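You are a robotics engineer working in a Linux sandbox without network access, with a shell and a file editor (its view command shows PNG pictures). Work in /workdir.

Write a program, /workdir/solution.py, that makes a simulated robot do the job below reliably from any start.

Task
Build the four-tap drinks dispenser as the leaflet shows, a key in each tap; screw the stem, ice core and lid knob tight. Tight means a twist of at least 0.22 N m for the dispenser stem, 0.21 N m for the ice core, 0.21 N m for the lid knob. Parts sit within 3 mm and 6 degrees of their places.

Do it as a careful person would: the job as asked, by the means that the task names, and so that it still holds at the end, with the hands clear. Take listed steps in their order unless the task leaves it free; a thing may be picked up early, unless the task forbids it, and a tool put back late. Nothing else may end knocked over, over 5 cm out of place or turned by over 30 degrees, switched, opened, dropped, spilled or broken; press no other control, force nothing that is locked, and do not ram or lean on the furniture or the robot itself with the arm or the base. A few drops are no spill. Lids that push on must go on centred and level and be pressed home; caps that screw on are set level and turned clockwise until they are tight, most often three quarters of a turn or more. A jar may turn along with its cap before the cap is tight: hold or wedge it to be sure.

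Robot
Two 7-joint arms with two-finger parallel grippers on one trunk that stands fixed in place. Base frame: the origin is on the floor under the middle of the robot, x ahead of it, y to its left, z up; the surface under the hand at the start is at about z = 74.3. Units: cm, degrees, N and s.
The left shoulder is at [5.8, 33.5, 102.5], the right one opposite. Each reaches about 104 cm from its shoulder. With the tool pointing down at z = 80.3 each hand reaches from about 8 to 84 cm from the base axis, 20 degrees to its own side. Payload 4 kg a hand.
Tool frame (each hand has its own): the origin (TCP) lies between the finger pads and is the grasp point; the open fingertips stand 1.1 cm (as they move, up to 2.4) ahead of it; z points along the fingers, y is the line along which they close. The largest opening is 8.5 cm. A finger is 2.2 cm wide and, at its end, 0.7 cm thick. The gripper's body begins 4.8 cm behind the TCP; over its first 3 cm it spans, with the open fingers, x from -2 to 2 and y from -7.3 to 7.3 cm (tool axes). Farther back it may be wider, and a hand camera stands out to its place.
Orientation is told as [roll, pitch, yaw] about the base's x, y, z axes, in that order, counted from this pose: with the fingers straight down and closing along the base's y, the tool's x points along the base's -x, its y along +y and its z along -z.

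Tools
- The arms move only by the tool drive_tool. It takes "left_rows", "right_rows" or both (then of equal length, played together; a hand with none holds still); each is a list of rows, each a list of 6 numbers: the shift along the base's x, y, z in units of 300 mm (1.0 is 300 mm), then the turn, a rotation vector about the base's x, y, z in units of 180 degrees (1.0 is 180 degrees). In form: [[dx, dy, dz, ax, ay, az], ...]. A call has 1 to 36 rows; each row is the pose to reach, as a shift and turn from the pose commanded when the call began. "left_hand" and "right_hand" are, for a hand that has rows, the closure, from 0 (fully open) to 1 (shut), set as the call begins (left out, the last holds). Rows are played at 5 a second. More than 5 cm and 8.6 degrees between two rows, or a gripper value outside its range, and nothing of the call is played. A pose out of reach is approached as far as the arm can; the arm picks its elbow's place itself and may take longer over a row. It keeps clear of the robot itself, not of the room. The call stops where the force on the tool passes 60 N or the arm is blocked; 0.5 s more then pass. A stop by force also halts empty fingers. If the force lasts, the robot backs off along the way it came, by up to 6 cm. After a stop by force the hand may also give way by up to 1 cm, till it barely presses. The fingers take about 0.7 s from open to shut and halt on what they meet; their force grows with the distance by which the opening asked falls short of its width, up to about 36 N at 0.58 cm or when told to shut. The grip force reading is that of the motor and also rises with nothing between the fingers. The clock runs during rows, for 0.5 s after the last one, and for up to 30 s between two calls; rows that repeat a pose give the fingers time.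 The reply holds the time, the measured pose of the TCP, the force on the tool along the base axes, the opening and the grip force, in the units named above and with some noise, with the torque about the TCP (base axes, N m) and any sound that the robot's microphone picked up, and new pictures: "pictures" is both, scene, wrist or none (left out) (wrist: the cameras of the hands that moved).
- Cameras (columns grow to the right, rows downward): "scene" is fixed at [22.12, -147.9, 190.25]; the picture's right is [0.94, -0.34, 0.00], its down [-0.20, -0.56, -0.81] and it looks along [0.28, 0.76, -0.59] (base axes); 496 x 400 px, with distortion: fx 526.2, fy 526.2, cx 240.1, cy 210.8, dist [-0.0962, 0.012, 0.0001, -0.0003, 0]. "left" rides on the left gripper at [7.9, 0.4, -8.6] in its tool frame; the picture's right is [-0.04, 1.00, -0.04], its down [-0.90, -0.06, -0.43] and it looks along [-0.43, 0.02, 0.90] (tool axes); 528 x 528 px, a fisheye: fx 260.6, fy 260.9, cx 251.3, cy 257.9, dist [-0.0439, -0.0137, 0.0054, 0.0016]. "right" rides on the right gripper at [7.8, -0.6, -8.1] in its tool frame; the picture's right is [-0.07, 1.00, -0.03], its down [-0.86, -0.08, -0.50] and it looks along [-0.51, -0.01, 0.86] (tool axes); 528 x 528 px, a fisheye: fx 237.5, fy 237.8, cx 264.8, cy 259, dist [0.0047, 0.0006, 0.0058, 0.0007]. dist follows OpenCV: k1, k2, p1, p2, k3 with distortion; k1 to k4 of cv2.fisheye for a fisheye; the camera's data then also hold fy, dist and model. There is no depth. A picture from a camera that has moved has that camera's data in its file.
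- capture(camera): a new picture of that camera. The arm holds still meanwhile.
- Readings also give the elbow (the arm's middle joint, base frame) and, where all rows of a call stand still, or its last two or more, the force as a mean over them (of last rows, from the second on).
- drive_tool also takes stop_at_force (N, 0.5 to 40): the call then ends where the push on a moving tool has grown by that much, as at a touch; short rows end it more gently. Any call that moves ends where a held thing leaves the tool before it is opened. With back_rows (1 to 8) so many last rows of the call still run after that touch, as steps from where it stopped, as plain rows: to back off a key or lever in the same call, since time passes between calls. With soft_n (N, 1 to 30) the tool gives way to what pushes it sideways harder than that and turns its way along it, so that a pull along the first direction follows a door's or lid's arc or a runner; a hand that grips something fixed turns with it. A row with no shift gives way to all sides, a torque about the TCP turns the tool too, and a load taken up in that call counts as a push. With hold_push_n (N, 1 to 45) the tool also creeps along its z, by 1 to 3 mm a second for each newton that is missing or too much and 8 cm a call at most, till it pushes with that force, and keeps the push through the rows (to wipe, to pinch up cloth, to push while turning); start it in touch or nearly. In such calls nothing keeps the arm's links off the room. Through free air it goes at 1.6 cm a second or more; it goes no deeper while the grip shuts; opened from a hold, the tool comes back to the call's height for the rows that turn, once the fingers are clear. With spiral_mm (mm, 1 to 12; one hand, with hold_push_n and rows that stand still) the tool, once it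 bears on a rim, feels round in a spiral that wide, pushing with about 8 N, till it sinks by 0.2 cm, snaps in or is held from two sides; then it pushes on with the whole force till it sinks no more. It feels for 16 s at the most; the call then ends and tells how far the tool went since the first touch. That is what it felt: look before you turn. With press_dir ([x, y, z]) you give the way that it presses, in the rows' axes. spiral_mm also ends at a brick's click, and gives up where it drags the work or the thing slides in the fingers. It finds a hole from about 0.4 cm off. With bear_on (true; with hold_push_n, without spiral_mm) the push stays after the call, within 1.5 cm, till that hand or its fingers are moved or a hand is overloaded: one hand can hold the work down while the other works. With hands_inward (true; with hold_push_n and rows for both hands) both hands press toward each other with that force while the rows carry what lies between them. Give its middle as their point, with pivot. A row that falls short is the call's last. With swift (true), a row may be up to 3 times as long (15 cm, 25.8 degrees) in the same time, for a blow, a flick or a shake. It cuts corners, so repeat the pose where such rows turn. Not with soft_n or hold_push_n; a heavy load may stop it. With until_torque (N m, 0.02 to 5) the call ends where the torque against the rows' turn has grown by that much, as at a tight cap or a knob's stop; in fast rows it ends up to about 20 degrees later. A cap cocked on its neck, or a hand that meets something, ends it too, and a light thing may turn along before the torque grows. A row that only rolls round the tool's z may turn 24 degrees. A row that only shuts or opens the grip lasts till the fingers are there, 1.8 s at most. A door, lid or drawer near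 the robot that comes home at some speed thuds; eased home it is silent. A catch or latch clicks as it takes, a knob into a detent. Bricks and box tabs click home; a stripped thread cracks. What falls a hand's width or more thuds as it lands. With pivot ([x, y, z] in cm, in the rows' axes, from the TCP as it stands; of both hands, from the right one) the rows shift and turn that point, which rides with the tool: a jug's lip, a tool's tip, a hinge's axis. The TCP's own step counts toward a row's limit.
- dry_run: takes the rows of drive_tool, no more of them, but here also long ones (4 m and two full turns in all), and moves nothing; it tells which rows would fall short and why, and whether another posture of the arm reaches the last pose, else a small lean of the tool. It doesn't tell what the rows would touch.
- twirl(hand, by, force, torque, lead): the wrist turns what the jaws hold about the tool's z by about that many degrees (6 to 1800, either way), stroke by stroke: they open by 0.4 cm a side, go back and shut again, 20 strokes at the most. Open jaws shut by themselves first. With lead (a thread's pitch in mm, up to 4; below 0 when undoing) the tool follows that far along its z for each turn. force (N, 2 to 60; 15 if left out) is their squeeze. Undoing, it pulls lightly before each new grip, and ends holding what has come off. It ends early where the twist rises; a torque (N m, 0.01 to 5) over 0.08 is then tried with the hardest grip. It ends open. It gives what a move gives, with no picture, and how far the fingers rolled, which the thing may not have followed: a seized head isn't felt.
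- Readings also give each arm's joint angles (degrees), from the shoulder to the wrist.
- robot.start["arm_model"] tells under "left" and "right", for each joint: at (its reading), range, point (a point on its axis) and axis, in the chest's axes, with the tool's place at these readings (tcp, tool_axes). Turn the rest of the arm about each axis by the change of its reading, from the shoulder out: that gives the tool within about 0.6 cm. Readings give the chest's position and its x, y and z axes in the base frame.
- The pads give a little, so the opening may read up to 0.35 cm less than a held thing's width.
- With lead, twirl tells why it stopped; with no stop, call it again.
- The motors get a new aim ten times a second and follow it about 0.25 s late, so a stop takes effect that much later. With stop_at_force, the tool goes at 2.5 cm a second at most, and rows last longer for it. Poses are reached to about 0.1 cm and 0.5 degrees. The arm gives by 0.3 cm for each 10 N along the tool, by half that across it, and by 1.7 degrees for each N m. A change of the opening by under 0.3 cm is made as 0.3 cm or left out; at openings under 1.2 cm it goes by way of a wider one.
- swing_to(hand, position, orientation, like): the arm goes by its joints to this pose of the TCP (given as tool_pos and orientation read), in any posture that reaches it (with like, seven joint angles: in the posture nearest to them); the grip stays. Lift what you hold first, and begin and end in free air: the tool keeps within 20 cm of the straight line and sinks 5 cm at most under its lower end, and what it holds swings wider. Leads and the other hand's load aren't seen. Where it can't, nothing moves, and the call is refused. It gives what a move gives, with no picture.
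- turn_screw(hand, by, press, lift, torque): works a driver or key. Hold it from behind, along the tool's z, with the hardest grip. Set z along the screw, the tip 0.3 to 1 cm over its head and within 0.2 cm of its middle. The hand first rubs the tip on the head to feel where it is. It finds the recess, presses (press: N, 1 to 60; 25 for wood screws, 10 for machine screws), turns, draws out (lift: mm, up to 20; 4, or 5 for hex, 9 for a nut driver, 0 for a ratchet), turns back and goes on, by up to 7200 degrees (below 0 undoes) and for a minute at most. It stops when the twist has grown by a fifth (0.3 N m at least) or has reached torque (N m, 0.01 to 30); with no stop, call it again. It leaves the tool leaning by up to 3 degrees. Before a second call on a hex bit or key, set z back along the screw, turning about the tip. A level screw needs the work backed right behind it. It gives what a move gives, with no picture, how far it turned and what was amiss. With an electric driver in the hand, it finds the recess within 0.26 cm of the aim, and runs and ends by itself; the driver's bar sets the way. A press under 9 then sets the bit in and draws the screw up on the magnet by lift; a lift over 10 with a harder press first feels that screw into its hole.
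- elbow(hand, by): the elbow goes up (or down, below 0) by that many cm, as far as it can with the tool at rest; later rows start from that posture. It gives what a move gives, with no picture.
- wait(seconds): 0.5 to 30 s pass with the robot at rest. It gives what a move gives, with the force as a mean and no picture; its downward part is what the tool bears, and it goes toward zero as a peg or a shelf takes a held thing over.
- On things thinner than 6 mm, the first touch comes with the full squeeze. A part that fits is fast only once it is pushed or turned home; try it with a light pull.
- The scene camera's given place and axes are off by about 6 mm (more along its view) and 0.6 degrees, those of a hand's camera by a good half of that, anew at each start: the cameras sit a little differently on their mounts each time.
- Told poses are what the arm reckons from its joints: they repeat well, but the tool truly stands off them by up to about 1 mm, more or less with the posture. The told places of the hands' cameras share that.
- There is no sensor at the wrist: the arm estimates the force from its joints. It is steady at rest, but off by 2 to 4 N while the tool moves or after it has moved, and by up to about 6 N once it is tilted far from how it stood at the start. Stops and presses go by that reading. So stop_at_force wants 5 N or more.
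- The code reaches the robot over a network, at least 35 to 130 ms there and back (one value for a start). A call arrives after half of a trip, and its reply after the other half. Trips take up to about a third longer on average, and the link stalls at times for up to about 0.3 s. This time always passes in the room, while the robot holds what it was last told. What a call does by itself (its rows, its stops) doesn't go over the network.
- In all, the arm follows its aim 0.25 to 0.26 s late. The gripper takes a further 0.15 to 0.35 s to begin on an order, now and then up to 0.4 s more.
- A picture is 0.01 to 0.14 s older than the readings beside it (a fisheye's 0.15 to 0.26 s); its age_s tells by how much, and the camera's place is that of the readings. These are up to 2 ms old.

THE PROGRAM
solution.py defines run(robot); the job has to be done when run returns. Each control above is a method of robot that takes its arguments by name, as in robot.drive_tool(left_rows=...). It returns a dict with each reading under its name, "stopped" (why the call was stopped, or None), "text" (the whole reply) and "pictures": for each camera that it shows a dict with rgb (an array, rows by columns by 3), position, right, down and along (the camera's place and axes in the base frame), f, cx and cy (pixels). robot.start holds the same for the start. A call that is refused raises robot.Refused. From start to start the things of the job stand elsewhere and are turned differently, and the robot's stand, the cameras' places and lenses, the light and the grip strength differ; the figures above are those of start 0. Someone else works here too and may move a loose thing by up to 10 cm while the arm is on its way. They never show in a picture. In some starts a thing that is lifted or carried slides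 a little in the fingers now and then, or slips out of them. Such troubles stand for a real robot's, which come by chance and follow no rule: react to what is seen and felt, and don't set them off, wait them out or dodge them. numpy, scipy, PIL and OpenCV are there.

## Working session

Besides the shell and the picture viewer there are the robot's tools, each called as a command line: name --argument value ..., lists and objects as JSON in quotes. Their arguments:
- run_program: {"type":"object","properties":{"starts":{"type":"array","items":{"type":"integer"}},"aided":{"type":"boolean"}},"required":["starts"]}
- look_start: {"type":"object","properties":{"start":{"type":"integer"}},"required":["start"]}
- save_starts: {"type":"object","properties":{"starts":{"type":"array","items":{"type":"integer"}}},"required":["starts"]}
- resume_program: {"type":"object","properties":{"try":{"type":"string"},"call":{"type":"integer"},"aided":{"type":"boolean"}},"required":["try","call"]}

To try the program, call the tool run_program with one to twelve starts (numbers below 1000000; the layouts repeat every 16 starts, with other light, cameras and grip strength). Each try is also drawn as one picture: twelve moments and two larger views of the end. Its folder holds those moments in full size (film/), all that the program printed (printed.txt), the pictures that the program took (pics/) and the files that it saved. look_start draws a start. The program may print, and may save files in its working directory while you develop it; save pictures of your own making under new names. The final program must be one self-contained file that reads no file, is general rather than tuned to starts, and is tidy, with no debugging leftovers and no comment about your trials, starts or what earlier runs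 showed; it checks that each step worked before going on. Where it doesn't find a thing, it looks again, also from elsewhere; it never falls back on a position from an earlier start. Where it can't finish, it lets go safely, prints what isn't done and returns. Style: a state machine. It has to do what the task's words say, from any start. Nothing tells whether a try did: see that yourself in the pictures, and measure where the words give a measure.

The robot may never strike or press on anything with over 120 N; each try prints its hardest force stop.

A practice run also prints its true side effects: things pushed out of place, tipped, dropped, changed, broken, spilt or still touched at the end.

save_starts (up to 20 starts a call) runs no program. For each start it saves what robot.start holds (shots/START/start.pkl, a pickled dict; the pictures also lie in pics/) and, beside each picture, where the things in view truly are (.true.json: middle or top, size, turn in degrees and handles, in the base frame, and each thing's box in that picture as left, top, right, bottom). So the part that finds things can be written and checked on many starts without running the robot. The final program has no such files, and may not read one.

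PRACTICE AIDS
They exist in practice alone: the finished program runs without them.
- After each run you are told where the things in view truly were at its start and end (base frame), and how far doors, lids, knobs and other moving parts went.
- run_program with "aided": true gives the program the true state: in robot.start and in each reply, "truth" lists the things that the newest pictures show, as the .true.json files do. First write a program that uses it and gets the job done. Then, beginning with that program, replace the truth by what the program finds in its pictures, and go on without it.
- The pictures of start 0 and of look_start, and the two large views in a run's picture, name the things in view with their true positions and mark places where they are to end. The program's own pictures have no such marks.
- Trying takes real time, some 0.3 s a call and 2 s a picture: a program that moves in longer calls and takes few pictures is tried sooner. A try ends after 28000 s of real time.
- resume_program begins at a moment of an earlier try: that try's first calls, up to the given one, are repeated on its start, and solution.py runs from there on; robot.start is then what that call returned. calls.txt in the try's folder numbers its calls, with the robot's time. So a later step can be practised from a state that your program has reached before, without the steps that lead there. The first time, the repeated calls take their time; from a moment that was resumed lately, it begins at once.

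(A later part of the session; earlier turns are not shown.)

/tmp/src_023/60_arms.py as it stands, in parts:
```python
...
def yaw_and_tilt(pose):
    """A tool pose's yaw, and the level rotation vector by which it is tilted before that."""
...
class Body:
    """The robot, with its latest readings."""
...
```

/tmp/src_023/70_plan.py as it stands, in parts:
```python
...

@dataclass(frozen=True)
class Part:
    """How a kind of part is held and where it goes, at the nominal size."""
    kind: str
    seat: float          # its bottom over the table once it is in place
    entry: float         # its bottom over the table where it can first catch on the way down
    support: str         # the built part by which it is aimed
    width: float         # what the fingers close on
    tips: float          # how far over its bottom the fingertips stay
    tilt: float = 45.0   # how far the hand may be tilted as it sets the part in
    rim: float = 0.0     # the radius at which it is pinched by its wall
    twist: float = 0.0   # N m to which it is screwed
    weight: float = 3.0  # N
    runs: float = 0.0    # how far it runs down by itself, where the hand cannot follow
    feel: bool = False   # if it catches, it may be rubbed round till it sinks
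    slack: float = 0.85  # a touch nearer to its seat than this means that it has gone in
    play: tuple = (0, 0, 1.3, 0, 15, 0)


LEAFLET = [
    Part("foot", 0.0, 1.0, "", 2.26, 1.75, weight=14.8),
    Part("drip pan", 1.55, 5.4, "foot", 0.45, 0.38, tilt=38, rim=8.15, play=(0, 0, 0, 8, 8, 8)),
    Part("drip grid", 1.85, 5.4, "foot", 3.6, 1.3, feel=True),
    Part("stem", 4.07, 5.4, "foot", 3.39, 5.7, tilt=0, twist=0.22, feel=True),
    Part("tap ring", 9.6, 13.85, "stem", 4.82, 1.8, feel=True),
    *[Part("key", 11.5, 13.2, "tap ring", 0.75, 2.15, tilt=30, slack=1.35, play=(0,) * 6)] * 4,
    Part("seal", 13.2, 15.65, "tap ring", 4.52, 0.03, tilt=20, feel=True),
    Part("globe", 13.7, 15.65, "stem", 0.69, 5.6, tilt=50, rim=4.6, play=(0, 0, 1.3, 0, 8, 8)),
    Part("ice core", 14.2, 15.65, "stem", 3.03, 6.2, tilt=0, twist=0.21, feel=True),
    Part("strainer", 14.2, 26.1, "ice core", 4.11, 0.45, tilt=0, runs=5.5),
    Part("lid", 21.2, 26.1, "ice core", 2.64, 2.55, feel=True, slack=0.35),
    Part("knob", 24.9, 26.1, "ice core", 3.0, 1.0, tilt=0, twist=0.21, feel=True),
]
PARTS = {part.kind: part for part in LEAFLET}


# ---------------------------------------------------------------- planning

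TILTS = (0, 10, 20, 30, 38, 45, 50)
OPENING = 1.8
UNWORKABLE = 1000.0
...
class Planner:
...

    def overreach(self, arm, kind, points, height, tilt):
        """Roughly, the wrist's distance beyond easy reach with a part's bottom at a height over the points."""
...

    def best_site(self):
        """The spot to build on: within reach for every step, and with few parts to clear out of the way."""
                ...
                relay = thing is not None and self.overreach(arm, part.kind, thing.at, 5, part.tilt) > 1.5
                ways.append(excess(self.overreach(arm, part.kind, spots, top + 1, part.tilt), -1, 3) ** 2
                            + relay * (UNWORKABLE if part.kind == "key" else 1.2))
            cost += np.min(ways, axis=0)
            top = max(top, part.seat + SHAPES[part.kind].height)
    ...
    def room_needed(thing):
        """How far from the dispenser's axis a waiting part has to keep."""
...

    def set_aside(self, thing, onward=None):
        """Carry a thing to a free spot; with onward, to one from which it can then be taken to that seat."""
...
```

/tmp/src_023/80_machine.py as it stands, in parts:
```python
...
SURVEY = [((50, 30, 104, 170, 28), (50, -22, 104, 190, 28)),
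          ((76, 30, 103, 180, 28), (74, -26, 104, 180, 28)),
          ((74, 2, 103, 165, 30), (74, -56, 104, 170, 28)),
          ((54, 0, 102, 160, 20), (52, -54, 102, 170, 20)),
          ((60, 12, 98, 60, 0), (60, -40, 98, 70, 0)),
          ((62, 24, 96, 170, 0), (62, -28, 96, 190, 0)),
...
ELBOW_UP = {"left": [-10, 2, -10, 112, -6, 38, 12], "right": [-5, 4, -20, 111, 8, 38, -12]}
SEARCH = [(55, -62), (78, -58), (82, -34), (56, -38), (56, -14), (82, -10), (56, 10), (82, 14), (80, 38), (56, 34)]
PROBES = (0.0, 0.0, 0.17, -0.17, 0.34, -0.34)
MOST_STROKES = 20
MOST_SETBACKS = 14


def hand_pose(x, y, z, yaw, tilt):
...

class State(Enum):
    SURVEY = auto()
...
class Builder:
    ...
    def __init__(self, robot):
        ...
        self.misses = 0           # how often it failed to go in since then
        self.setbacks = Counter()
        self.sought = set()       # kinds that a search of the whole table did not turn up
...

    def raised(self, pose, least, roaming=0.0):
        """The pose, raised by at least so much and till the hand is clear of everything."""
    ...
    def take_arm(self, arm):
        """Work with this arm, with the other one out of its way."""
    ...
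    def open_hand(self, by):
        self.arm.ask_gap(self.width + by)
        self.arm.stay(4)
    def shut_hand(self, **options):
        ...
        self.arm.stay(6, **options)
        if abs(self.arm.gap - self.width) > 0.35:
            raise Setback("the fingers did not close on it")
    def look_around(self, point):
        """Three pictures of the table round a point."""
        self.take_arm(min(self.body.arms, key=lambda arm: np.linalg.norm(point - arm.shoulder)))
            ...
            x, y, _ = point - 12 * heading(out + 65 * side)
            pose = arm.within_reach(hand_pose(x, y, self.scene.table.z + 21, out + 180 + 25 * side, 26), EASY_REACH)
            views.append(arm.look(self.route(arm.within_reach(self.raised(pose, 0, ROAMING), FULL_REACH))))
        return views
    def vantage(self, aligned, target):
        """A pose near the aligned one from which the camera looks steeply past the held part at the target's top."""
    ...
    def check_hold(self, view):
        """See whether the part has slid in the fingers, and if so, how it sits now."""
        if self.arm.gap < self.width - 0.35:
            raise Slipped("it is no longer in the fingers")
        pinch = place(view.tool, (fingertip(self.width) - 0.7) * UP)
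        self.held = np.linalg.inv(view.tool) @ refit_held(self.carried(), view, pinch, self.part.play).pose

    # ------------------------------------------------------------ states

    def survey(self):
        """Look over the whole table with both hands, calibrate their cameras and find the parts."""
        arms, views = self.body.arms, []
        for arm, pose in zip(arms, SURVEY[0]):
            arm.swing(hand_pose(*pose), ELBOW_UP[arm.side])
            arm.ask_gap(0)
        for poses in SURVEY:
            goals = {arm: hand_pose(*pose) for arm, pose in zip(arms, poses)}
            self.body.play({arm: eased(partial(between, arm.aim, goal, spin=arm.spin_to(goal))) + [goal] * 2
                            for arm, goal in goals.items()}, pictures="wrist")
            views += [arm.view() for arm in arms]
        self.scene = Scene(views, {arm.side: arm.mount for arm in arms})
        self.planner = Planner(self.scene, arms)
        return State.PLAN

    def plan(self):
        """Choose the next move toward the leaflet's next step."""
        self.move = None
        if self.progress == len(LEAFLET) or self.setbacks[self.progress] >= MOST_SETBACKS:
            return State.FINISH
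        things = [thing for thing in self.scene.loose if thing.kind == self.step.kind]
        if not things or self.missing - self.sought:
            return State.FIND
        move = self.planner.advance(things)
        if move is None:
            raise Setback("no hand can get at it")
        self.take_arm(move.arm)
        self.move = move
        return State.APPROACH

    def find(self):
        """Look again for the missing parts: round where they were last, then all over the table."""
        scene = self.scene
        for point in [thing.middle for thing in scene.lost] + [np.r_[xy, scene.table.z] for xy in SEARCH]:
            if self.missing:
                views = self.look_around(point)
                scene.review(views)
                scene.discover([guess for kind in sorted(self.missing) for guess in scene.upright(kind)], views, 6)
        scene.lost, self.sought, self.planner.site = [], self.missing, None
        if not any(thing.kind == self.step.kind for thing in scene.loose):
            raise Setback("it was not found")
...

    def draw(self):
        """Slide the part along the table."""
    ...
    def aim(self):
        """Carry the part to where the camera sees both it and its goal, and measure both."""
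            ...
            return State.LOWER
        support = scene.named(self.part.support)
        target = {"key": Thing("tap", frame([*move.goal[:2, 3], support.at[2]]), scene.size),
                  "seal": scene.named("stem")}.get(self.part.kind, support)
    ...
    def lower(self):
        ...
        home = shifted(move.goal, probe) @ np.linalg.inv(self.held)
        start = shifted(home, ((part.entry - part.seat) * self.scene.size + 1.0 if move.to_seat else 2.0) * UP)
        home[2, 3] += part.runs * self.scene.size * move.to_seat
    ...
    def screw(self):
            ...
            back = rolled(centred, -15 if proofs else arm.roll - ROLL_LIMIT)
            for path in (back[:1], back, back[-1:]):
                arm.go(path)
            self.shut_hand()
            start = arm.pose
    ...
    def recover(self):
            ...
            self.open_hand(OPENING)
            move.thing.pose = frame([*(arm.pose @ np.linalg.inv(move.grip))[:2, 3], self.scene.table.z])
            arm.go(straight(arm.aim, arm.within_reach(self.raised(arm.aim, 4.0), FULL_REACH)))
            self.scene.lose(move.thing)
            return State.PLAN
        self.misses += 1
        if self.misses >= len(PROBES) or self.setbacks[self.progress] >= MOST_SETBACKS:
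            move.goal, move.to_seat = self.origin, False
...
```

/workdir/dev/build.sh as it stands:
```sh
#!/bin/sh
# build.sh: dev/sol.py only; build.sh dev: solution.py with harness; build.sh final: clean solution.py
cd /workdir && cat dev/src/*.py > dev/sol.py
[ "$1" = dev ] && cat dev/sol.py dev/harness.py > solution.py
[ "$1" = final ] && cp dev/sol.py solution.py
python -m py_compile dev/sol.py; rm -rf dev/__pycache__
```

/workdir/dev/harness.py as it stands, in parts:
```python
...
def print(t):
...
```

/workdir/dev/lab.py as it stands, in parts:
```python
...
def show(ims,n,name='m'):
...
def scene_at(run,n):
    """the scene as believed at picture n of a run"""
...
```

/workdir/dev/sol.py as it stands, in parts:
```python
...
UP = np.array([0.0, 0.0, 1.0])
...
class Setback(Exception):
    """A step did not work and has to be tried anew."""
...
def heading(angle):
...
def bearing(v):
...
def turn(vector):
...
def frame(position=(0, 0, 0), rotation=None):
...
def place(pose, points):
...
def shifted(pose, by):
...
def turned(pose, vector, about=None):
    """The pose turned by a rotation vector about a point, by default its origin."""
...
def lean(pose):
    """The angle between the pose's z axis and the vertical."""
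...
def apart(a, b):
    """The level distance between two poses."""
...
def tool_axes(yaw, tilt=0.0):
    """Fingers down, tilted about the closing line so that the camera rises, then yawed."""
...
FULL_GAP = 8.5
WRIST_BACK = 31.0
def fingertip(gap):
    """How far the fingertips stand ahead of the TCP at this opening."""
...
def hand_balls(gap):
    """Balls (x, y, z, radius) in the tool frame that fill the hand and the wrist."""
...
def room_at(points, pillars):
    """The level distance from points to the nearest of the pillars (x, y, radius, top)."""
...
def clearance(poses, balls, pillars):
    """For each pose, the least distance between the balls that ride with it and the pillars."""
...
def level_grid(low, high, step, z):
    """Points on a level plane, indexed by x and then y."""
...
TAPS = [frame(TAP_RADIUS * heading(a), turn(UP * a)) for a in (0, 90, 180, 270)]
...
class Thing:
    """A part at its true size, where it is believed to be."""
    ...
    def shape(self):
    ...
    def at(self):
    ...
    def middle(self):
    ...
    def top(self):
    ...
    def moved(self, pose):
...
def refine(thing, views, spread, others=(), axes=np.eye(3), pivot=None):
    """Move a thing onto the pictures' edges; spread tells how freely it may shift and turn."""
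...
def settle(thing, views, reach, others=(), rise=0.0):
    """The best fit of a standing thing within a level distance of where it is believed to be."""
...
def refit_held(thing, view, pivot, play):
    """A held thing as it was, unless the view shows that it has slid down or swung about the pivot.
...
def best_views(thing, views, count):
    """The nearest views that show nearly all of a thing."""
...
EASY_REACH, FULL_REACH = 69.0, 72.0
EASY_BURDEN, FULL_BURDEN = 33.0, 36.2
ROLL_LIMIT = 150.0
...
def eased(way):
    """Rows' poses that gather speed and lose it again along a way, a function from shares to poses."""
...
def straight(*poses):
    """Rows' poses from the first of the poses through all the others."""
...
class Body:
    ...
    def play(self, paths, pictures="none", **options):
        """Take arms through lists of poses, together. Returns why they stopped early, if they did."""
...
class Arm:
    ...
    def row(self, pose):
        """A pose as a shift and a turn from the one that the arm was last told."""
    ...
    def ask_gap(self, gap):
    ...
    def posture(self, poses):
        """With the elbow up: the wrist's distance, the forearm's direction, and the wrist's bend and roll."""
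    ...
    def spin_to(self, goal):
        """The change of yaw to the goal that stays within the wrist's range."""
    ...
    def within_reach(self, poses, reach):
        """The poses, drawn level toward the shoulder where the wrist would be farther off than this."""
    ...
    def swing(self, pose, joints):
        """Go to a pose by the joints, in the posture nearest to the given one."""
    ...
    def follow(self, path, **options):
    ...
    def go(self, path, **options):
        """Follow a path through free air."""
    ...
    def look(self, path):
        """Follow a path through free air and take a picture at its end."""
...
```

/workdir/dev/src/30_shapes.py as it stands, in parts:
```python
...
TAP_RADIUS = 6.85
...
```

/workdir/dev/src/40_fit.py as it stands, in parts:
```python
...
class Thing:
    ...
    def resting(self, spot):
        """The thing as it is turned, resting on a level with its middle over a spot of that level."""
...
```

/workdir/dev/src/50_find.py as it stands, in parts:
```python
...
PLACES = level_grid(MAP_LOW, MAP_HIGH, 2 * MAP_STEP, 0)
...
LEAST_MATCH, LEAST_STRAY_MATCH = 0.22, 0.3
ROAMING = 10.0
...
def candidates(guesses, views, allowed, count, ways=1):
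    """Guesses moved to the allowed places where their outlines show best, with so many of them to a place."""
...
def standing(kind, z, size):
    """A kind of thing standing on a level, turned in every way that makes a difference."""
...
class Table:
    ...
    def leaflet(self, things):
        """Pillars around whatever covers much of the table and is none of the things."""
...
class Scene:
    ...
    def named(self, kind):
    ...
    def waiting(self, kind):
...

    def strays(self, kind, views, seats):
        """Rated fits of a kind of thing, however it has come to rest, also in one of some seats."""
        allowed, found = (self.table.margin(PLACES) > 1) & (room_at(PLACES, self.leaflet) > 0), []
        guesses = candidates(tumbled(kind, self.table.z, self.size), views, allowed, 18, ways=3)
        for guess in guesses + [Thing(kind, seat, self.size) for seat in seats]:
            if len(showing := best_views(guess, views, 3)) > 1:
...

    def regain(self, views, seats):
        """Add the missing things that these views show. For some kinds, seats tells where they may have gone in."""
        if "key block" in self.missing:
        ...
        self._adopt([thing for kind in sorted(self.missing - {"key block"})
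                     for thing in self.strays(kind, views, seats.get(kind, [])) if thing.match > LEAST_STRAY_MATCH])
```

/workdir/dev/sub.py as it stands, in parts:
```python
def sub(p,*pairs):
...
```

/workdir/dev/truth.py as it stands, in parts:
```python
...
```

```bash
cd /workdir/dev; python - <<'EOF'
from sub import *
sub('50_find.py',
('''    def strays(self, kind, views, seats):
        """Rated fits of a kind of thing, however it has come to rest, also in one of some seats."""''','''    def strays(self, kind, views):
        """Rated fits of a kind of thing, however it has come to rest."""'''),
('''guesses + [Thing(kind, seat, self.size) for seat in seats]:''','''guesses + [thing for thing in self.lost if thing.kind == kind]:'''),
('''    def regain(self, views, seats):
        """Add the missing things that these views show. For some kinds, seats tells where they may have gone in."""''','''    def regain(self, views):
        """Add the missing things that these views show."""'''),
('''self.strays(kind, views, seats.get(kind, [])) if thing.match > LEAST_STRAY_MATCH])
''','''self.strays(kind, views) if thing.match > LEAST_STRAY_MATCH])

'''))
sub('70_plan.py',
('''    twist: float = 0.0   # N m''','''    waist: tuple = ()    # when it lies: the angle of that, how far along it is taken, and its width there
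    twist: float = 0.0   # N m'''),
('''    play: tuple = (0, 0, 1.3, 0, 15, 0)
''','''    play: tuple = (0, 0, 1.3, 0, 15, 0)   # how it can slide and swing in the fingers
'''),
('tilt=0, twist=0.22, feel=True)','tilt=0, waist=(90, 4.1, 3.0), twist=0.22, feel=True)'),
('6.2, tilt=0, twist=0.21, feel=True)','6.2, tilt=0, waist=(90, 5.0, 3.0), twist=0.21, feel=True)'),
('1.0, tilt=0, twist=0.21, feel=True)','1.0, tilt=0, waist=(90, 2.15, 3.0), twist=0.21, feel=True)'),
('tilt=30, slack=1.35','tilt=30, waist=(104, 2.85, 2.44), slack=1.35'))
cut('70_plan.py','@dataclass\nclass Transfer:','    def overreach(','''@dataclass
class Transfer:
    """One arm's carrying of one part, to its seat or to a spot on the table."""
    arm: Arm
    thing: Thing
    width: float
    grip: np.ndarray          # the tool's pose in the part's frame
    to_seat: bool
    cost: float
    goal: np.ndarray = None   # the part's pose when it is set down
    drawn: bool = False       # it is slid along the table

    @property
    def works(self):
        return self.cost < UNWORKABLE


def cheapest(moves):
    return min(moves, key=lambda move: move.cost)


def yawed(pose, step, about=None):
    """An array of the pose turned about the vertical, step by step, all the way round."""
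    return np.array([turned(pose, UP * yaw, about) for yaw in np.arange(0, 360, step)])


def lies(thing):
    return bool(PARTS[thing.kind].waist) and lean(thing.pose) > 45


def pinch(point, width, yaw, tilt, across):
    """The tool's pose with its fingertips down at a point's level, and the point so far off their middle."""
    rise = (1.1 - abs(across)) * abs(math.sin(math.radians(tilt)))
    return frame(point + rise * UP, tool_axes(yaw, tilt)) @ frame([across, 0, -fingertip(width)])


def grips(thing, most_tilt):
    """The ways to hold a thing: its width there, and an array of tool poses in its frame that hold it alike."""
    part, size, folds = PARTS[thing.kind], thing.size, thing.shape.folds
    if lies(thing):
        point, width = thing.point(part.waist[1] * UP), part.waist[2] * size
        point[2] = max(point[2] - 1.2, thing.floor + 0.1)
        for tilt, side in product(range(-50, 51, 10), (90, -90)):
            pose = pinch(point, width, bearing(thing.pose[:3, 0]) + side, tilt, np.clip(tilt / 40, -1.1, 1.1))
            yield width, np.linalg.inv(thing.pose) @ pose[None]
        return
    tilts = {sign * tilt for tilt in TILTS for sign in (1, -1 if lean(thing.pose) > 4 else 1) if tilt <= most_tilt}
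    for tilt, side in product(sorted(tilts), (1, -1) if part.rim else (0,)):
        grip = pinch(size * np.array([0, side * part.rim, part.tips]), size * part.width, 45 * (folds == 4), tilt,
                     0 if part.rim else np.clip(tilt / 45, -0.55, 0.55))
        yield size * part.width, yawed(grip, 360 / (folds or 24), np.zeros(3))


def excess(value, start, scale):
    """A cost that is 0 up to start, and 1 at a distance of scale beyond it."""
    return np.maximum((value - start) / scale, 0) ** 2


def strain(arm, poses, lift, weight, balls, pillars, floor):
    """What it costs the arm to stand at each of the poses, over a floor, and to rise from there."""
    burden = arm.burden(poses, weight)
    lowest = (poses[:, 2, :3] @ balls[:, :3].T + poses[:, 2, 3:] - balls[:, 3] - 0.8 * (balls[:, 2] < -4)).min(1)
    cost = excess(burden, EASY_BURDEN, 1.5) + 1.5 * (1 + poses[:, 2, 2])
    cost += UNWORKABLE * ((burden > FULL_BURDEN) | (lowest < floor - 0.1) | (poses[:, 2, 2] > -0.42))
    for rise in (lift, 0):
        reach, forearm, bend, roll = arm.posture(frame(rise * UP) @ poses)
        cost += excess(reach, 66, 4) + excess(reach, 42, -6) + excess(bend, 35, -15) + excess(bend, 95, 12)
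        cost += 0.3 * (roll / 100) ** 2 + excess(np.abs(roll), 115, 20)
        cost += UNWORKABLE * ((reach > FULL_REACH) | (bend < 12) | (bend > 110) | (np.abs(roll) > ROLL_LIMIT))
    pillars = pillars - [0, 0, 0, 2] * (pillars[:, 3:] < floor + 0.3)
    for n in np.nonzero(cost < UNWORKABLE)[0]:
        limb = [np.r_[-WRIST_BACK * UP - k * forearm[n] @ poses[n, :3, :3], 5.0] for k in (7, 14, 21)]
        room = clearance(poses[n:n + 1], np.vstack([balls, limb]), pillars)[0]
        cost[n] += excess(room, 1.6, -0.7) + UNWORKABLE * (room < 0.2)
    return cost


class Planner:
    """Chooses the building site, and for each part an arm, a grip and, if need be, a stop on the way."""

    def __init__(self, scene, arms):
        self.scene, self.arms, self.site = scene, arms, None
        self.failed = []   # tool poses at which a grasp has come to nothing

    def seats(self, kind):
        """Where the next part of this kind may go."""
        scene = self.scene
        if kind == "key":
            return self.taps(scene.named("tap ring"))
        axis = scene.named(PARTS[kind].support).at if scene.built else self.site
        return [frame([*axis[:2], scene.table.z + PARTS[kind].seat * scene.size])]

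    def taps(self, ring):
        """The keys' seats in the empty taps of a ring."""
        rise = (PARTS["key"].seat - PARTS["tap ring"].seat) * UP
        seats = [frame(ring.point(tap[:3, 3] + rise), ring.pose[:3, :3] @ tap[:3, :3] @ turn(UP * 90)) for tap in TAPS]
        return [seat for seat in seats if all(apart(seat, thing.pose) > 2 for thing in self.scene.built)]

    def seated(self, thing):
        """Whether a part sits in its seat, a key also turned as it should be."""
        return lean(thing.pose) < 4 and any(
            np.linalg.norm(thing.at - seat[:3, 3]) < 0.4
            and (thing.kind != "key" or abs(thing.pose[:3, 0] @ seat[:3, 1]) < 0.08) for seat in self.seats(thing.kind))

    def transfer(self, thing, goals=None, to_seat=False, without=()):
        """The cheapest way to carry a thing in one go to one of some goals. Without goals, only to take hold of it."""
        scene, part, moves = self.scene, PARTS[thing.kind], []
        beside = scene.pillars([thing, *without, *scene.built * to_seat])
        around = beside if to_seat and apart(thing.pose, goals[0]) < 1 else scene.pillars([thing, *without])
        lift = max([5.0] + [other.top[2] + 1 - goals[0, 2, 3] for other in scene.built * to_seat])
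        weight = 0 if goals is None else part.weight * scene.size ** 3
        for arm, (width, holds) in product(self.arms, grips(thing, part.tilt if to_seat else TILTS[-1])):
            balls, starts = hand_balls(round(width + OPENING, 1)), thing.pose @ holds
            costs = strain(arm, starts, 5.0, weight, balls, around, thing.floor)
            for pose in self.failed:
                costs += 4 * (np.linalg.norm((starts - pose) * [1, 1, 1, 0.2], axis=(1, 2)) < 1)
            move = Transfer(arm, thing, width, holds[costs.argmin()], to_seat, costs.min())
            if goals is not None and move.works:
                costs = strain(arm, goals @ move.grip, lift, weight, balls, beside, scene.table.z)
                costs += np.abs(arm.posture(goals @ move.grip)[3] - arm.posture(thing.pose @ move.grip)[3]) / 150
                move.goal, move.cost = goals[costs.argmin()], move.cost + costs.min()
            moves.append(move)
        return cheapest(moves)

    def key_moves(self, ring, without=()):
        """The moves of the cheapest way to share out the waiting keys among a ring's empty taps."""
        moves = [[self.transfer(key, yawed(seat, 180), True, without) for seat in self.taps(ring)]
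                 for key in self.scene.waiting("key")]
        sharings = [[row[n] for row, n in zip(moves, order)]
                    for order in permutations(range(len(self.taps(ring))), len(moves))]
        return min(sharings, key=lambda sharing: sum(move.cost for move in sharing))

    def to_seat(self, thing, without=()):
        """The cheapest way to a part's seat; for the tap ring, with what the keys will cost then."""
        seat = self.seats(thing.kind)[0]
        if thing.kind != "tap ring":
            return self.transfer(thing, yawed(seat, 15), True, without)
        moves = [self.transfer(thing, yawed(turned(seat, UP * yaw), 90), True, without) for yaw in range(0, 90, 15)]
        for move in moves:
            if move.works:
                keys = self.key_moves(thing.moved(move.goal), [thing, *without])
                move.cost += sum(min(key.cost, 60) for key in keys) / 4
        return cheapest(moves)

''')
cut('70_plan.py','    def set_aside(',None,'''    def in_the_way(self, thing):
        """Whether a waiting part stands too near the site, or has fallen over or onto something."""
        return thing.kind != "key" and (
            room_at(self.site, thing.pillars()) < self.room_needed(thing) * thing.size or lean(thing.pose) > 4
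            or (thing.floor > self.scene.table.z + 0.3 and thing.kind != "seal"))

    def set_aside(self, thing, onward=False, lying=False):
        """Stand a thing on a free spot, or lay it there crosswise to the arm.

        With onward, the spot is one from which it can then be taken to its seat.
        """
        scene, site, part = self.scene, self.site, PARTS[thing.kind]
        model = thing.moved(frame(rotation=turn([part.waist[0] if lying else 0, 0, 0])))
        spots = level_grid((42, -70), (86, 70), 1.5, scene.table.z).reshape(-1, 3)
        arm = min(self.arms, key=lambda arm: np.linalg.norm(site - arm.shoulder))
        distance = np.linalg.norm(spots - thing.at, axis=1)
        room, margin = room_at(spots, scene.pillars([thing])), scene.table.margin(spots)
        cost = 0.03 * distance + excess(distance, 6, -2) + excess(margin, model.radius + 5, -2)
        cost += excess(room, max(model.radius + 3, 8), -2.5) ** 2
        cost += excess(np.linalg.norm(spots - site, axis=1), 15 + model.radius, -2)
        cost += excess(self.overreach(arm, part.kind, spots, 5, 0 if lying else part.tilt / 2), -3, 3)
        cost += UNWORKABLE * ((np.minimum(room, margin) < model.radius + 1) | (not self.transfer(thing).works))
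        moves = []
        while cost.min() < UNWORKABLE and len(moves) < 25 and not any(move.cost < 5 + len(moves) for move in moves):
            spot = spots[cost.argmin()]
            goals = yawed(model.resting(spot).pose, 15, spot)
            move = self.transfer(thing, goals[np.abs(goals[:, :3, 2] @ heading(bearing(spot - arm.shoulder))) < 0.4])
            if onward and move.works:
                move.cost += self.transfer(thing.moved(move.goal), yawed(self.seats(thing.kind)[0], 15), True, [thing]).cost
            move.cost += cost.min()
            moves.append(move)
            cost[np.linalg.norm(spots - spot, axis=1) < 6] = UNWORKABLE
        if moves and cheapest(moves).works:
            return cheapest(moves)
        return self.set_aside(thing, lying=True) if lies(thing) and not lying else None

    def unblock(self, thing, seats=None):
        """Carry off a neighbour that keeps the hand from a thing, or from a grip that suits one of some seats."""
        def works(*without):
            return self.transfer(thing, seats, seats is not None, without).works

        others = [other for other in self.scene.loose
                  if other is not thing and other.kind != "key" and apart(other.pose, thing.pose) < 22]
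        if works() or not works(*others):
            return None
        others.sort(key=lambda other: (not works(other), apart(other.pose, thing.pose)))
        return next(filter(None, map(self.set_aside, others)), None)

    def draw_nearer(self, thing):
        """Slide a thing toward the shoulder that cannot lift it from so far, or first clear its way."""
        move, radius = self.transfer(thing), thing.radius + 0.8
        if not move.works:
            return None
        inward, pillars = bearing(move.arm.shoulder - thing.at), self.scene.pillars([thing])
        way = max((thing.at + np.outer([2, 4, 6], heading(inward + angle)) for angle in (0, -25, 25, -50, 50)),
                  key=lambda points: min(room_at(points, pillars).min(), radius))
        if room_at(way, pillars).min() >= radius:
            return replace(move, goal=frame(way[-1], thing.pose[:3, :3]), drawn=True)
        others = [other for other in self.scene.loose if other is not thing and other.kind != "key"]
        return self.set_aside(min(others, key=lambda other: room_at(way, other.pillars()).min()))

    def next_key(self):
        """The next move that brings a key nearer to a tap."""
        moves = self.key_moves(self.scene.named("tap ring"))
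        move = min(moves, key=lambda move: (not move.works, np.linalg.norm((move.thing.at - self.site)[:2])))
        if move.works:
            return move
        return (self.unblock(move.thing, np.vstack([yawed(seat, 180) for seat in self.seats("key")]))
                or (self.set_aside(move.thing, lying=True) if lies(move.thing) else None))

    def advance(self, kind):
        """The next move that brings a waiting part of this kind nearer to its seat."""
        scene = self.scene
        if scene.built or self.site is None:
            self.site = scene.built[0].at if scene.built else self.best_site()
        for thing in sorted(scene.loose, key=lambda thing: -thing.top[2]):
            if thing.kind != kind and self.in_the_way(thing) and (move := self.set_aside(thing) or self.unblock(thing)):
                return move
        if kind == "key":
            return self.next_key()
        thing = scene.waiting(kind)[0]
        if lean(thing.pose) < 4 and (move := self.to_seat(thing)).works:
            return move
        return self.set_aside(thing, onward=True) or self.unblock(thing) or (self.draw_nearer(thing) if kind == "foot" else None)


''')
sub('80_machine.py',("MOST_SETBACKS = 14\n","MOST_TRIES = 28\nMOST_SEARCHES = 3\n"),
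("PROBES = (0.0, 0.0, 0.17, -0.17, 0.34, -0.34)\n","""# Where to try again with a part that has caught: so far along the pads, and so far along the closing line.
PROBES = [(0, 0), (0, 0), (0.17, 0), (-0.17, 0), (0, 0.17), (0, -0.17), (0.34, 0), (-0.34, 0)]
"""))
cut('80_machine.py','        self.setbacks = Counter()','    def raised(','''        self.tries = Counter()    # moves and setbacks, for each step of the leaflet
        self.searches = Counter()  # searches of the whole table that were in vain, for each kind

    def run(self):
        state = State.SURVEY
        while state is not State.DONE:
            try:
                state = getattr(self, state.name.lower())()
            except Setback as setback:
                print(f"{self.step.kind}, {state.name.lower()}: {setback}")
                self.tries[self.progress] += 1
                if isinstance(setback, Slipped) and self.held is not None:
                    self.note_fall()
                if state is State.FINISH:
                    state = State.DONE
                else:
                    state = State.RECOVER if self.tries[self.progress] < MOST_TRIES + 4 else State.FINISH

    # ------------------------------------------------------------ helpers

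    @property
    def progress(self):
        return len(self.scene.built) if self.scene else 0

    @property
    def step(self):
        return LEAFLET[min(self.progress, len(LEAFLET) - 1)]

    @property
    def part(self):
        return PARTS[self.move.thing.kind]

    def carried(self):
        """The held part, brought up to date with the hand."""
        self.move.thing.pose = self.arm.pose @ self.held
        return self.move.thing

    def note_fall(self):
        """The held part has fallen: expect it in its place if it was over that, else on the table."""
        thing, self.held = self.carried(), None
        fallen = thing.resting(np.r_[thing.middle[:2], self.scene.table.z]).pose
        thing.pose = self.move.goal if apart(thing.pose, self.move.goal) < 2 else fallen

    def balls(self, arm):
        """The hand's balls, with those of what it holds."""
        if self.held is None or arm is not self.arm:
            return np.vstack([hand_balls(round(gap, 1)) for gap in (arm.gap, FULL_GAP * (1 - arm.closure))])
        skin = self.move.thing.moved(self.held).point(self.move.thing.shape.skin)
        return np.vstack([hand_balls(round(arm.gap, 1)), np.c_[skin, np.full(len(skin), 0.2)]])

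    def obstacles(self, roaming=0.0):
        table = [0, 0, 200, self.scene.table.z]
        return np.vstack([self.scene.pillars([] if self.held is None else [self.move.thing], roaming), table])

    def route(self, goal, arm=None):
        arm = arm or self.arm
        return arm.route(goal, self.balls(arm), self.obstacles(ROAMING))

''')
sub('80_machine.py',("self.arm.ask_gap(self.width + by)","self.arm.ask_gap(self.move.width + by)"),
("abs(self.arm.gap - self.width) > 0.35","abs(self.arm.gap - self.move.width) > 0.35"),
("if self.arm.gap < self.width - 0.35:","if self.arm.gap < self.move.width - 0.35:"),
('''        pinch = place(view.tool, (fingertip(self.width) - 0.7) * UP)
        self.held = np.linalg.inv(view.tool) @ refit_held(self.carried(), view, pinch, self.part.play).pose
''','''        pads = place(view.tool, (fingertip(self.move.width) - 0.7) * UP)
        self.held = np.linalg.inv(view.tool) @ refit_held(self.carried(), view, pads, self.part.play).pose

    def follow_stack(self, support, view, hiding):
        """See where a built part is now and move the others and the goal with it. Returns how far off it was."""
        seen = settle(support, [view], 0.6, hiding)
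        if seen.match < LEAST_MATCH:
            nearby = np.linalg.norm((PLACES - support.at)[..., :2], axis=-1) < ROAMING + 2
            guesses = candidates(standing(support.kind, support.at[2], support.size), [view], nearby, 4)
            seen = max([seen] + [settle(guess, [view], 1.0, hiding) for guess in guesses], key=lambda fit: fit.match)
            if seen.match < 2 * LEAST_MATCH:
                raise Setback(f"the {support.kind} is not where it was")
        change, distance = seen.pose @ np.linalg.inv(support.pose), apart(seen.pose, support.pose)
        self.move.goal = change @ self.move.goal
        for thing in self.scene.built:
            thing.pose = change @ thing.pose
        return distance

    def target(self):
        """What the held part has to go on or into."""
        support = self.scene.named(self.part.support)
        if self.part.kind == "key":
            return Thing("tap", frame([*self.move.goal[:2, 3], support.at[2]]), support.size)
        return self.scene.named("stem") if self.part.kind == "seal" else support
'''),
('''        """Three pictures of the table round a point."""''','''        """Three pictures of what lies round a point."""'''),
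('''            pose = arm.within_reach(hand_pose(x, y, self.scene.table.z + 21, out + 180 + 25 * side, 26), EASY_REACH)
''','''            z = max(self.scene.table.z + 21, point[2] + 12)
            pose = arm.within_reach(hand_pose(x, y, z, out + 180 + 25 * side, 26), EASY_REACH)
'''))
cut('80_machine.py','    def survey(self):','    def draw(self):','''    def survey(self):
        """Look over the whole table with both hands, calibrate their cameras and find the parts."""
        arms, views, aside = self.body.arms, [], elsewhere(self.tries[0], 3.0)
        for arm, pose in zip(arms, SURVEY[0]):
            arm.swing(shifted(hand_pose(*pose), aside), ELBOW_UP[arm.side])
            arm.ask_gap(0)
        for poses in SURVEY:
            goals = {arm: shifted(hand_pose(*pose), aside) for arm, pose in zip(arms, poses)}
            self.body.play({arm: eased(partial(between, arm.aim, goal, spin=arm.spin_to(goal))) + [goal] * 2
                            for arm, goal in goals.items()}, pictures="wrist")
            views += [arm.view() for arm in arms]
        self.scene = Scene(views, {arm.side: arm.mount for arm in arms})
        self.planner = Planner(self.scene, arms)
        return State.PLAN

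    def plan(self):
        """Choose the next move toward the leaflet's next step."""
        scene, step, self.move = self.scene, self.step, None
        self.tries[self.progress] += 1
        if self.progress == len(LEAFLET) or self.tries[self.progress] >= MOST_TRIES:
            return State.FINISH
        if not scene.waiting(step.kind) or scene.missing - set(self.searches):
            return State.FIND
        for thing in scene.waiting(step.kind):
            if scene.built and not step.twist and self.planner.seated(thing):
                scene.build(thing)
                return State.PLAN
        move = self.planner.advance(step.kind)
        if move is None:
            scene.lose(scene.waiting(step.kind)[0])
            raise Setback("no hand can get at it")
        self.take_arm(move.arm)
        self.move = move
        return State.APPROACH

    def find(self):
        """Look again for the missing parts: round where they were last, then all over the table."""
        scene, points = self.scene, [thing.middle for thing in self.scene.lost]
        table = [np.r_[xy, scene.table.z] + elsewhere(self.searches[self.step.kind], 8.0) for xy in SEARCH]
        points += sorted(table, key=lambda point: min((np.linalg.norm(point - last) for last in points), default=0))
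        while scene.missing and points:
            views = self.look_around(points[0])
            points = [point for point in points if np.linalg.norm(point - points[0]) > 7]
            scene.review(views)
            scene.regain(views)
        scene.lost, self.planner.site = [], None
        self.searches = Counter({kind: self.searches[kind] + 1 for kind in scene.missing})
        gone = not scene.waiting(self.step.kind) and self.searches[self.step.kind] >= MOST_SEARCHES
        return State.FINISH if gone else State.PLAN

    def approach(self):
        """Come over the part and see exactly where it is now, and that its neighbours have stayed."""
        arm, move, scene, thing = self.arm, self.move, self.scene, self.move.thing
        arm.ask_gap(max(move.width + OPENING, 6.5))
        for roaming in (ROAMING, 0):
            pose = self.raised(thing.pose @ move.grip, 4.0, roaming)
            if roaming or np.linalg.norm((arm.aim - pose)[:3, 3]) > 1.5:
                view = arm.look(self.route(arm.within_reach(pose, FULL_REACH)) if roaming else straight(arm.aim, pose))
                scene.review([view], [thing])
                if not roaming or best_views(thing, [view], 1):
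                    seen = settle(thing, [view], 1.0, scene.near(thing))
                    if seen.match < LEAST_MATCH:
                        raise Setback("it is not where it was")
                    thing.pose = seen.pose
                if scene.lost:
                    return State.PLAN
        if thing.kind == "foot" and move.to_seat and np.linalg.norm(thing.at - move.goal[:3, 3]) < 0.8:
            scene.build(thing)
            return State.PLAN
        return State.GRASP

    def grasp(self):
        """Close the fingers on the part, and see how it sits in them."""
        arm, move, thing = self.arm, self.move, self.move.thing
        pose = thing.pose @ move.grip
        self.planner.failed.append(pose)
        arm.ask_gap(move.width + OPENING)
        before = shifted(pose, 3.5 * thing.pose[:3, 2]) if self.part.rim else pose
        over = shifted(before, (arm.aim - before)[2, 3] * UP)
        arm.go(straight(arm.aim, over) + [over] * 3)
        arm.follow(straight(arm.aim, before, pose), stop_at_force=12)
        if np.linalg.norm((arm.pose - pose)[:3, 3]) > 0.45:
            raise Setback("the fingers met something")
        self.shut_hand(pictures="wrist")
        self.planner.failed.pop()
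        view, closing = arm.view(), pose[:3, 1]
        self.origin, self.misses = thing.pose, 0
        thing.pose = shifted(thing.pose, closing * (closing @ (arm.pose - pose)[:3, 3]))
        if not self.part.rim:
            spread = np.array([0.1, 0.1, 0, 0.3, 0.3, 3 if thing.kind == "tap ring" else 0])
            thing.pose = refine(thing, [view], spread, self.scene.near(thing), pivot=thing.at).pose
        self.held = np.linalg.inv(arm.pose) @ thing.pose
        if self.part.rim:
            self.check_hold(view)
        if self.part.twist and move.to_seat and np.linalg.norm(thing.at - move.goal[:3, 3]) < 0.8:
            return State.SCREW
        return State.DRAW if move.drawn else State.LIFT

''')
cut('80_machine.py','        support = scene.named(self.part.support)\n        target =','        start = shifted(home','''        view = self.arm.look(self.route(self.vantage(aligned, self.target())))
        self.check_hold(view)
        support = scene.named(self.part.support)
        hiding = [self.carried()] + scene.built[scene.built.index(support) + 1:]
        if self.follow_stack(support, view, hiding) > 1:
            return State.AIM
        if self.part.kind == "key":
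            move.goal[:2, 3] = refine(self.target(), [view], np.array([0.03, 0.03, 0, 0, 0, 0]), hiding).at[:2]
        return State.LOWER

    def lower(self):
        """Line the part up over its goal and bring it down gently till it bears."""
        arm, move, part = self.arm, self.move, self.part
        probe = turn(UP * bearing(arm.aim[:3, 0]))[:, :2] @ PROBES[self.misses % len(PROBES)]
        home = shifted(move.goal, probe) @ np.linalg.inv(self.held)
''')
sub('80_machine.py',('''            for path in (back[:1], back, back[-1:]):
                arm.go(path)
''','''            arm.go([centred] + back)
            arm.go(back[-1:])
'''),
('''            move.thing.pose = frame([*(arm.pose @ np.linalg.inv(move.grip))[:2, 3], self.scene.table.z])
            arm.go(straight(arm.aim, arm.within_reach(self.raised(arm.aim, 4.0), FULL_REACH)))
            self.scene.lose(move.thing)
''','''            self.scene.lose(move.thing)
            clear = self.raised(arm.aim, 0.5)
            arm.go(straight(arm.aim, clear, arm.within_reach(self.raised(clear, 0.5, ROAMING), FULL_REACH)))
'''),
("self.setbacks[self.progress] >= MOST_SETBACKS:","self.tries[self.progress] >= MOST_TRIES:"),
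('''class State(Enum):''','''def elsewhere(attempt, distance):
    """A level shift that is nil at first and then points another way with each attempt."""
    return distance * min(attempt, 1) * heading(43 + 137 * attempt)


class State(Enum):'''))
EOF
./build.sh; python -m pyflakes sol.py 2>&1 | head; grep -n "self.width\|setbacks\|self.missing\|sought" src/80*
```

```text
python3.13: No module named pyflakes
57:        self.tries = Counter()    # moves and setbacks, for each step of the leaflet
```

```bash
cd /workdir/dev; cat > t_plan.py <<'EOF'
from lab import *
import time
def simulate(S,label,quiet=False):
    arms=Body(FakeRobot).arms; P=Planner(S,arms); t0=time.time(); out=[]
    for part in LEAFLET:
        for tries in range(9):
            m=P.advance(part.kind); site=P.site
            if m is None or tries==8: out.append('FAIL '+part.kind); print(label,site[:2],' '.join(out),flush=True); return False
            tl=round(float(np.linalg.norm(yaw_and_tilt(m.grip)[1])))
            if m.cost>4 or not m.to_seat: out.append(f"{'' if m.to_seat else '~' if m.drawn else '_' if lean(m.goal)>9 else '>'}{m.thing.kind[-4:].strip()}:{m.arm.side[0].upper()}{tl or ''}/{m.cost:.0f}")
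            m.thing.pose=m.goal
            if m.to_seat: S.build(m.thing); break
    if not quiet: print(label,site[:2].round(),round(time.time()-t0),' '.join(out),flush=True)
    return True
RUNS=[f'022_start{s}' for s in range(6)]+[f'023_start{s}' for s in range(6,16)]
def first_scene(run):
    f=f'/tmp/scene_{run}.pk'
    if not os.path.exists(f): pickle.dump(scene_at(run,14),open(f,'wb'))
    return pickle.load(open(f,'rb'))
if __name__=='__main__':
    for run in RUNS[int(sys.argv[1])::2]: simulate(first_scene(run),run)
EOF
export OMP_NUM_THREADS=1 OPENBLAS_NUM_THREADS=1; python t_plan.py 0 > /tmp/a 2>&1 & python t_plan.py 1 > /tmp/b 2>&1; wait; cat /tmp/a /tmp/b
```

```text
022_start0 [ 57. -62.] 1 ring:R45/8 >lobe:L30/2
022_start2 [ 65. -27.] 1 key:R20/5
022_start4 [ 54. -62.] 2 foot:R45/5 >lobe:L38/2
023_start6 [ 66. -28.] 1 
023_start8 [57.  2.] 1 
023_start10 [ 64. -17.] 1 
023_start12 [ 58. -53.] 1 >iner:R/1 >lobe:L38/2
023_start14 [ 64. -15.] 1 
022_start1 [ 61. -13.] 1 
022_start3 [ 65. -23.] 1 
022_start5 [58. -3.] 1 >stem:R10/2 foot:R45/5
023_start7 [ 58. -61.] 2 >stem:R10/1 >lobe:L30/2
023_start9 [ 65. -29.] 1 >lid:R10/1
023_start11 [ 65. -23.] 1 >pan:R20/1
023_start13 [ 65. -31.] 1 
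023_start15 [ 65. -29.] 1 
```

```bash
cd /workdir/dev; cat > t_x.py <<'EOF'
from t_plan import *
SS=[first_scene(r) for r in RUNS]
for k in dict.fromkeys(t.kind for t in SS[0].things):
    P=np.array([t.at[:2] for S in SS for t in S.things if t.kind==k]); g=[min(room_at(t.point(t.shape.skin),o.pillars()).min() for o in S.things if o is not t and o.kind not in('key','seal')) for S in SS for t in S.things if t.kind==k]
    d=np.linalg.norm(P-[5.8,-33.5],axis=1)
    print(k,P.min(0).round(),P.max(0).round(),'R dist',d.min().round(),d.max().round(),'gap',np.sort(g)[[0,3,8]].round(1))
print([ (S.leaflet[:,:2].mean(0).round().tolist() if len(S.leaflet) else None) for S in SS])
print([np.r_[S.table.ground[S.table.margins>0][:,:2].min(0),S.table.ground[S.table.margins>0][:,:2].max(0)].round().astype(int).tolist() for S in SS])
EOF
python t_x.py
```

```text
drip grid [ 65. -61.] [85. 23.] R dist 64.0 82.0 gap [1.6 2.4 3.9]
drip pan [ 75. -31.] [90. 21.] R dist 70.0 100.0 gap [1.6 2.3 3.9]
tap ring [ 63. -35.] [87. 28.] R dist 69.0 87.0 gap [1.6 2.4 4.6]
foot [ 64. -30.] [76.  1.] R dist 59.0 72.0 gap [2.1 2.6 3.6]
lid [ 58. -69.] [81. 34.] R dist 64.0 85.0 gap [2.6 3.  4.9]
strainer [ 47. -66.] [ 74. -39.] R dist 48.0 68.0 gap [1.8 3.9 4.6]
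globe [75.  7.] [92. 44.] R dist 91.0 104.0 gap [1.6 4.5 6.5]
seal [ 53. -21.] [69. 15.] R dist 48.0 69.0 gap [-3.6 -3.6 -3.4]
knob [ 51. -45.] [ 68. -11.] R dist 45.0 66.0 gap [1.2 2.2 3.5]
ice core [ 51. -53.] [ 69. -24.] R dist 50.0 64.0 gap [1.5 2.7 3. ]
stem [ 55. -11.] [69. 22.] R dist 58.0 77.0 gap [2.1 3.1 5.8]
key [ 44. -52.] [ 63. -11.] R dist 41.0 59.0 gap [-2.1 -2.1 -2. ]
key block [ 45. -46.] [ 62. -17.] R dist 42.0 58.0 gap [1.7 2.3 3.4]
seal rest [ 53. -21.] [69. 15.] R dist 48.0 69.0 gap [1.9 2.5 3.1]
[[105.0, -35.0], [104.0, -44.0], [96.0, -63.0], [97.0, -55.0], [103.0, -32.0], [98.0, -56.0], [98.0, -52.0], [106.0, -48.0], [107.0, -15.0], [95.0, -56.0], [103.0, -39.0], [103.0, -48.0], [98.0, -50.0], [96.0, -58.0], [99.0, -56.0], [88.0, -63.0]]
[[48, -72, 118, 54], [48, -75, 118, 52], [36, -96, 118, 40], [42, -84, 118, 46], [45, -78, 118, 52], [39, -86, 118, 47], [34, -96, 118, 42], [48, -76, 118, 52], [39, -62, 118, 73], [40, -84, 118, 46], [44, -81, 118, 48], [44, -79, 118, 50], [44, -80, 118, 48], [33, -96, 118, 39], [38, -92, 118, 43], [30, -94, 118, 39]]
```

```bash
cd /workdir/dev; cat > t_syn.py <<'EOF'
from t_plan import *
def synth(seed):
    rng=np.random.default_rng(seed); S=first_scene(RUNS[seed%16])
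    G=shifted(turned(frame(),UP*rng.uniform(-5,5),np.array([30.,-10,0])),np.r_[rng.uniform(-2.5,2.5,2),0])
    for t in S.things: t.pose=G@t.pose
    S.leaflet[:,:2]=place(G,S.leaflet[:,:3])[:,:2]; S.table.margins=S.table.margin(place(np.linalg.inv(G),S.table.ground))
    for kinds in [['key block','key'],['seal rest','seal']]+[[t.kind] for t in S.loose if t.kind not in('key','seal')]:
        g=[t for k in kinds for t in S.things if t.kind==k]; P=S.pillars(g)
        for _ in range(20):
            J=shifted(turned(frame(),UP*rng.uniform(-1,1)*(10 if len(g)>1 else 180),g[0].at),np.r_[rng.uniform(-3,3,2),0])
            sk=place(J,g[0].point(g[0].shape.skin))
            if room_at(sk,P).min()>1.5 and S.table.margin(sk).min()>1:
                for t in g: t.pose=J@t.pose
                break
    for k in S.waiting('key'): k.pose=turned(k.pose,UP*rng.uniform(0,180))
    return S
if __name__=='__main__':
    n=[simulate(synth(s),s,True) for s in range(int(sys.argv[1]),int(sys.argv[2]),2)]; print(sum(n),len(n))
EOF
export OMP_NUM_THREADS=1 OPENBLAS_NUM_THREADS=1; python t_syn.py 0 300 > /tmp/a 2>&1 & python t_syn.py 1 300 > /tmp/b 2>&1; wait; cat /tmp/a /tmp/b
```

```text
264 [58. -1.] >seal:L/1 FAIL key
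149 150
197 [58. -3.] >seal:R/1 >pan:R38/3 >grid:R20/0 >grid:R20/1 >grid:R20/0 >grid:R20/1 >grid:R20/0 >grid:R20/1 FAIL foot
149 150
```

```bash
cd /workdir/dev; cat > t_x.py <<'EOF'
from t_syn import *
S=synth(197); simulate(S,197); print([(t.kind,t.at[:2].round(1).tolist()) for t in S.things if t.kind!='key'], S.table.z,S.size)
arms=Body(FakeRobot).arms; P=Planner(S,arms); f=S.named('foot')
for arm in arms: print(min(arm.burden(f.pose@h,14.8*S.size**3).min() for w,h in grips(f,50)))
S=synth(264); simulate(S,264); P=Planner(S,arms); print([(t.kind,t.at[:2].round(1).tolist(),round(bearing(t.pose[:3,0]))) for t in S.things if t.kind in('key','tap ring','key block')])
for k in S.waiting('key'): m=P.transfer(k); print(m.cost,m.arm.side)
EOF
python t_x.py
```

```text
197 [58. -3.] >seal:R/1 >pan:R38/3 >grid:R20/0 >grid:R20/1 >grid:R20/0 >grid:R20/1 >grid:R20/0 >grid:R20/1 FAIL foot
[('drip grid', [73.5, -31.0]), ('drip pan', [70.5, -61.0]), ('tap ring', [67.8, 21.4]), ('lid', [77.9, -46.6]), ('foot', [79.3, -12.0]), ('strainer', [57.4, -50.9]), ('globe', [93.1, 25.7]), ('seal', [66.0, -41.5]), ('knob', [59.4, -17.1]), ('ice core', [60.6, -34.9]), ('stem', [59.0, 9.7]), ('key block', [52.8, -31.8]), ('seal rest', [66.1, -14.5])] 73.66338918694882 1.0091741420242868
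41.469674850752796
36.450211346920575
264 [58. -1.] >seal:L/1 FAIL key
[('tap ring', [58.0, -1.0], 120), ('key', [51.9, -4.5], 120), ('key', [54.5, 5.1], -150), ('key', [61.5, -7.1], 30), ('key', [61.2, -27.6], 73), ('key block', [61.4, -21.0], 89)]
1.2184615362856182 right
```

```bash
cd /workdir/dev; python - <<'EOF'
from sub import *
sub('70_plan.py',("np.outer([2, 4, 6], heading","np.outer([1.5, 3], heading"),
('''        others = [other for other in self.scene.loose if other is not thing and other.kind != "key"]
        return self.set_aside(min(others, key=lambda other: room_at(way, other.pillars()).min()))
''','''        others = [other for other in self.neighbours(thing) if room_at(way, other.pillars()).min() < radius]
        return next(filter(None, map(self.set_aside, others)), None)
'''),
('''        others = [other for other in self.scene.loose
                  if other is not thing and other.kind != "key" and apart(other.pose, thing.pose) < 22]
''','''        others = self.neighbours(thing)
'''),
('''    def unblock(self''','''    def neighbours(self, thing):
        """The parts near a thing that can be set aside."""
        return [other for other in self.scene.loose
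                if other is not thing and other.kind != "key" and apart(other.pose, thing.pose) < 22]

    def unblock(self'''),
('''                ways.append(excess(self.overreach(arm, part.kind, spots, top + 1, part.tilt), -1, 3) ** 2
                            + relay * (UNWORKABLE if part.kind == "key" else 1.2))
''','''                beyond = self.overreach(arm, part.kind, spots, top + 1, part.tilt) + TAP_RADIUS * (part.kind == "key")
                ways.append(excess(beyond, -1, 3) ** 2 + relay * (UNWORKABLE if part.kind == "key" else 1.2))
'''))
EOF
./build.sh; export OMP_NUM_THREADS=1 OPENBLAS_NUM_THREADS=1; (python t_plan.py 0; python t_syn.py 100 400) > /tmp/a 2>&1 & (python t_plan.py 1; python t_syn.py 101 400) > /tmp/b 2>&1; wait; cat /tmp/a /tmp/b
```

```text
022_start0 [ 57. -62.] 1 ring:R45/8 >lobe:L30/2
022_start2 [ 65. -27.] 1 key:R20/5
022_start4 [ 54. -62.] 1 foot:R45/5 >lobe:L38/2
023_start6 [ 66. -28.] 1 
023_start8 [57.  2.] 1 
023_start10 [ 64. -17.] 1 
023_start12 [ 58. -53.] 1 >iner:R/1 >lobe:L38/2
023_start14 [ 64. -15.] 1 
264 [58. -1.] >seal:L/1 FAIL key
149 150
022_start1 [ 61. -13.] 1 
022_start3 [ 65. -23.] 1 
022_start5 [58. -3.] 1 >stem:R10/2 foot:R45/5
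023_start7 [ 58. -61.] 2 >stem:R10/1 >lobe:L30/2
023_start9 [ 65. -29.] 1 >lid:R10/1
023_start11 [ 65. -23.] 1 >pan:R20/1
023_start13 [ 65. -31.] 1 
023_start15 [ 65. -29.] 1 
150 150
```

```bash
cd /workdir/dev; cat > t_x.py <<'EOF'
from t_syn import *
import sol
km=Planner.key_moves
def k2(self,ring,w=()):
    r=km(self,ring,w); print(round(bearing(ring.pose[:3,0])),[(m.arm.side[0],round(m.cost)) for m in r]); return r
Planner.key_moves=k2
S=synth(264); print(S.named('tap ring').at,bearing(S.named('tap ring').pose[:3,0])); simulate(S,264)
EOF
python t_x.py
```

```text
[ 87.37 -37.57  73.21] 73.59152272471894
0 [('r', 1), ('r', 2), ('r', 2), ('r', 2)]
105 [('r', 2), ('r', 1), ('r', 2), ('l', 2)]
120 [('r', 2), ('r', 1), ('r', 2), ('l', 2)]
135 [('r', 2), ('r', 1), ('r', 1), ('l', 2)]
150 [('r', 2), ('r', 1), ('r', 1), ('l', 2)]
165 [('r', 2), ('r', 2), ('r', 1), ('l', 2)]
120 [('r', 1006), ('r', 1), ('r', 2), ('r', 2)]
120 [('r', 1006), ('r', 1), ('r', 2)]
120 [('r', 1006), ('r', 1)]
120 [('r', 1006)]
264 [58. -1.] >seal:L/1 FAIL key
```

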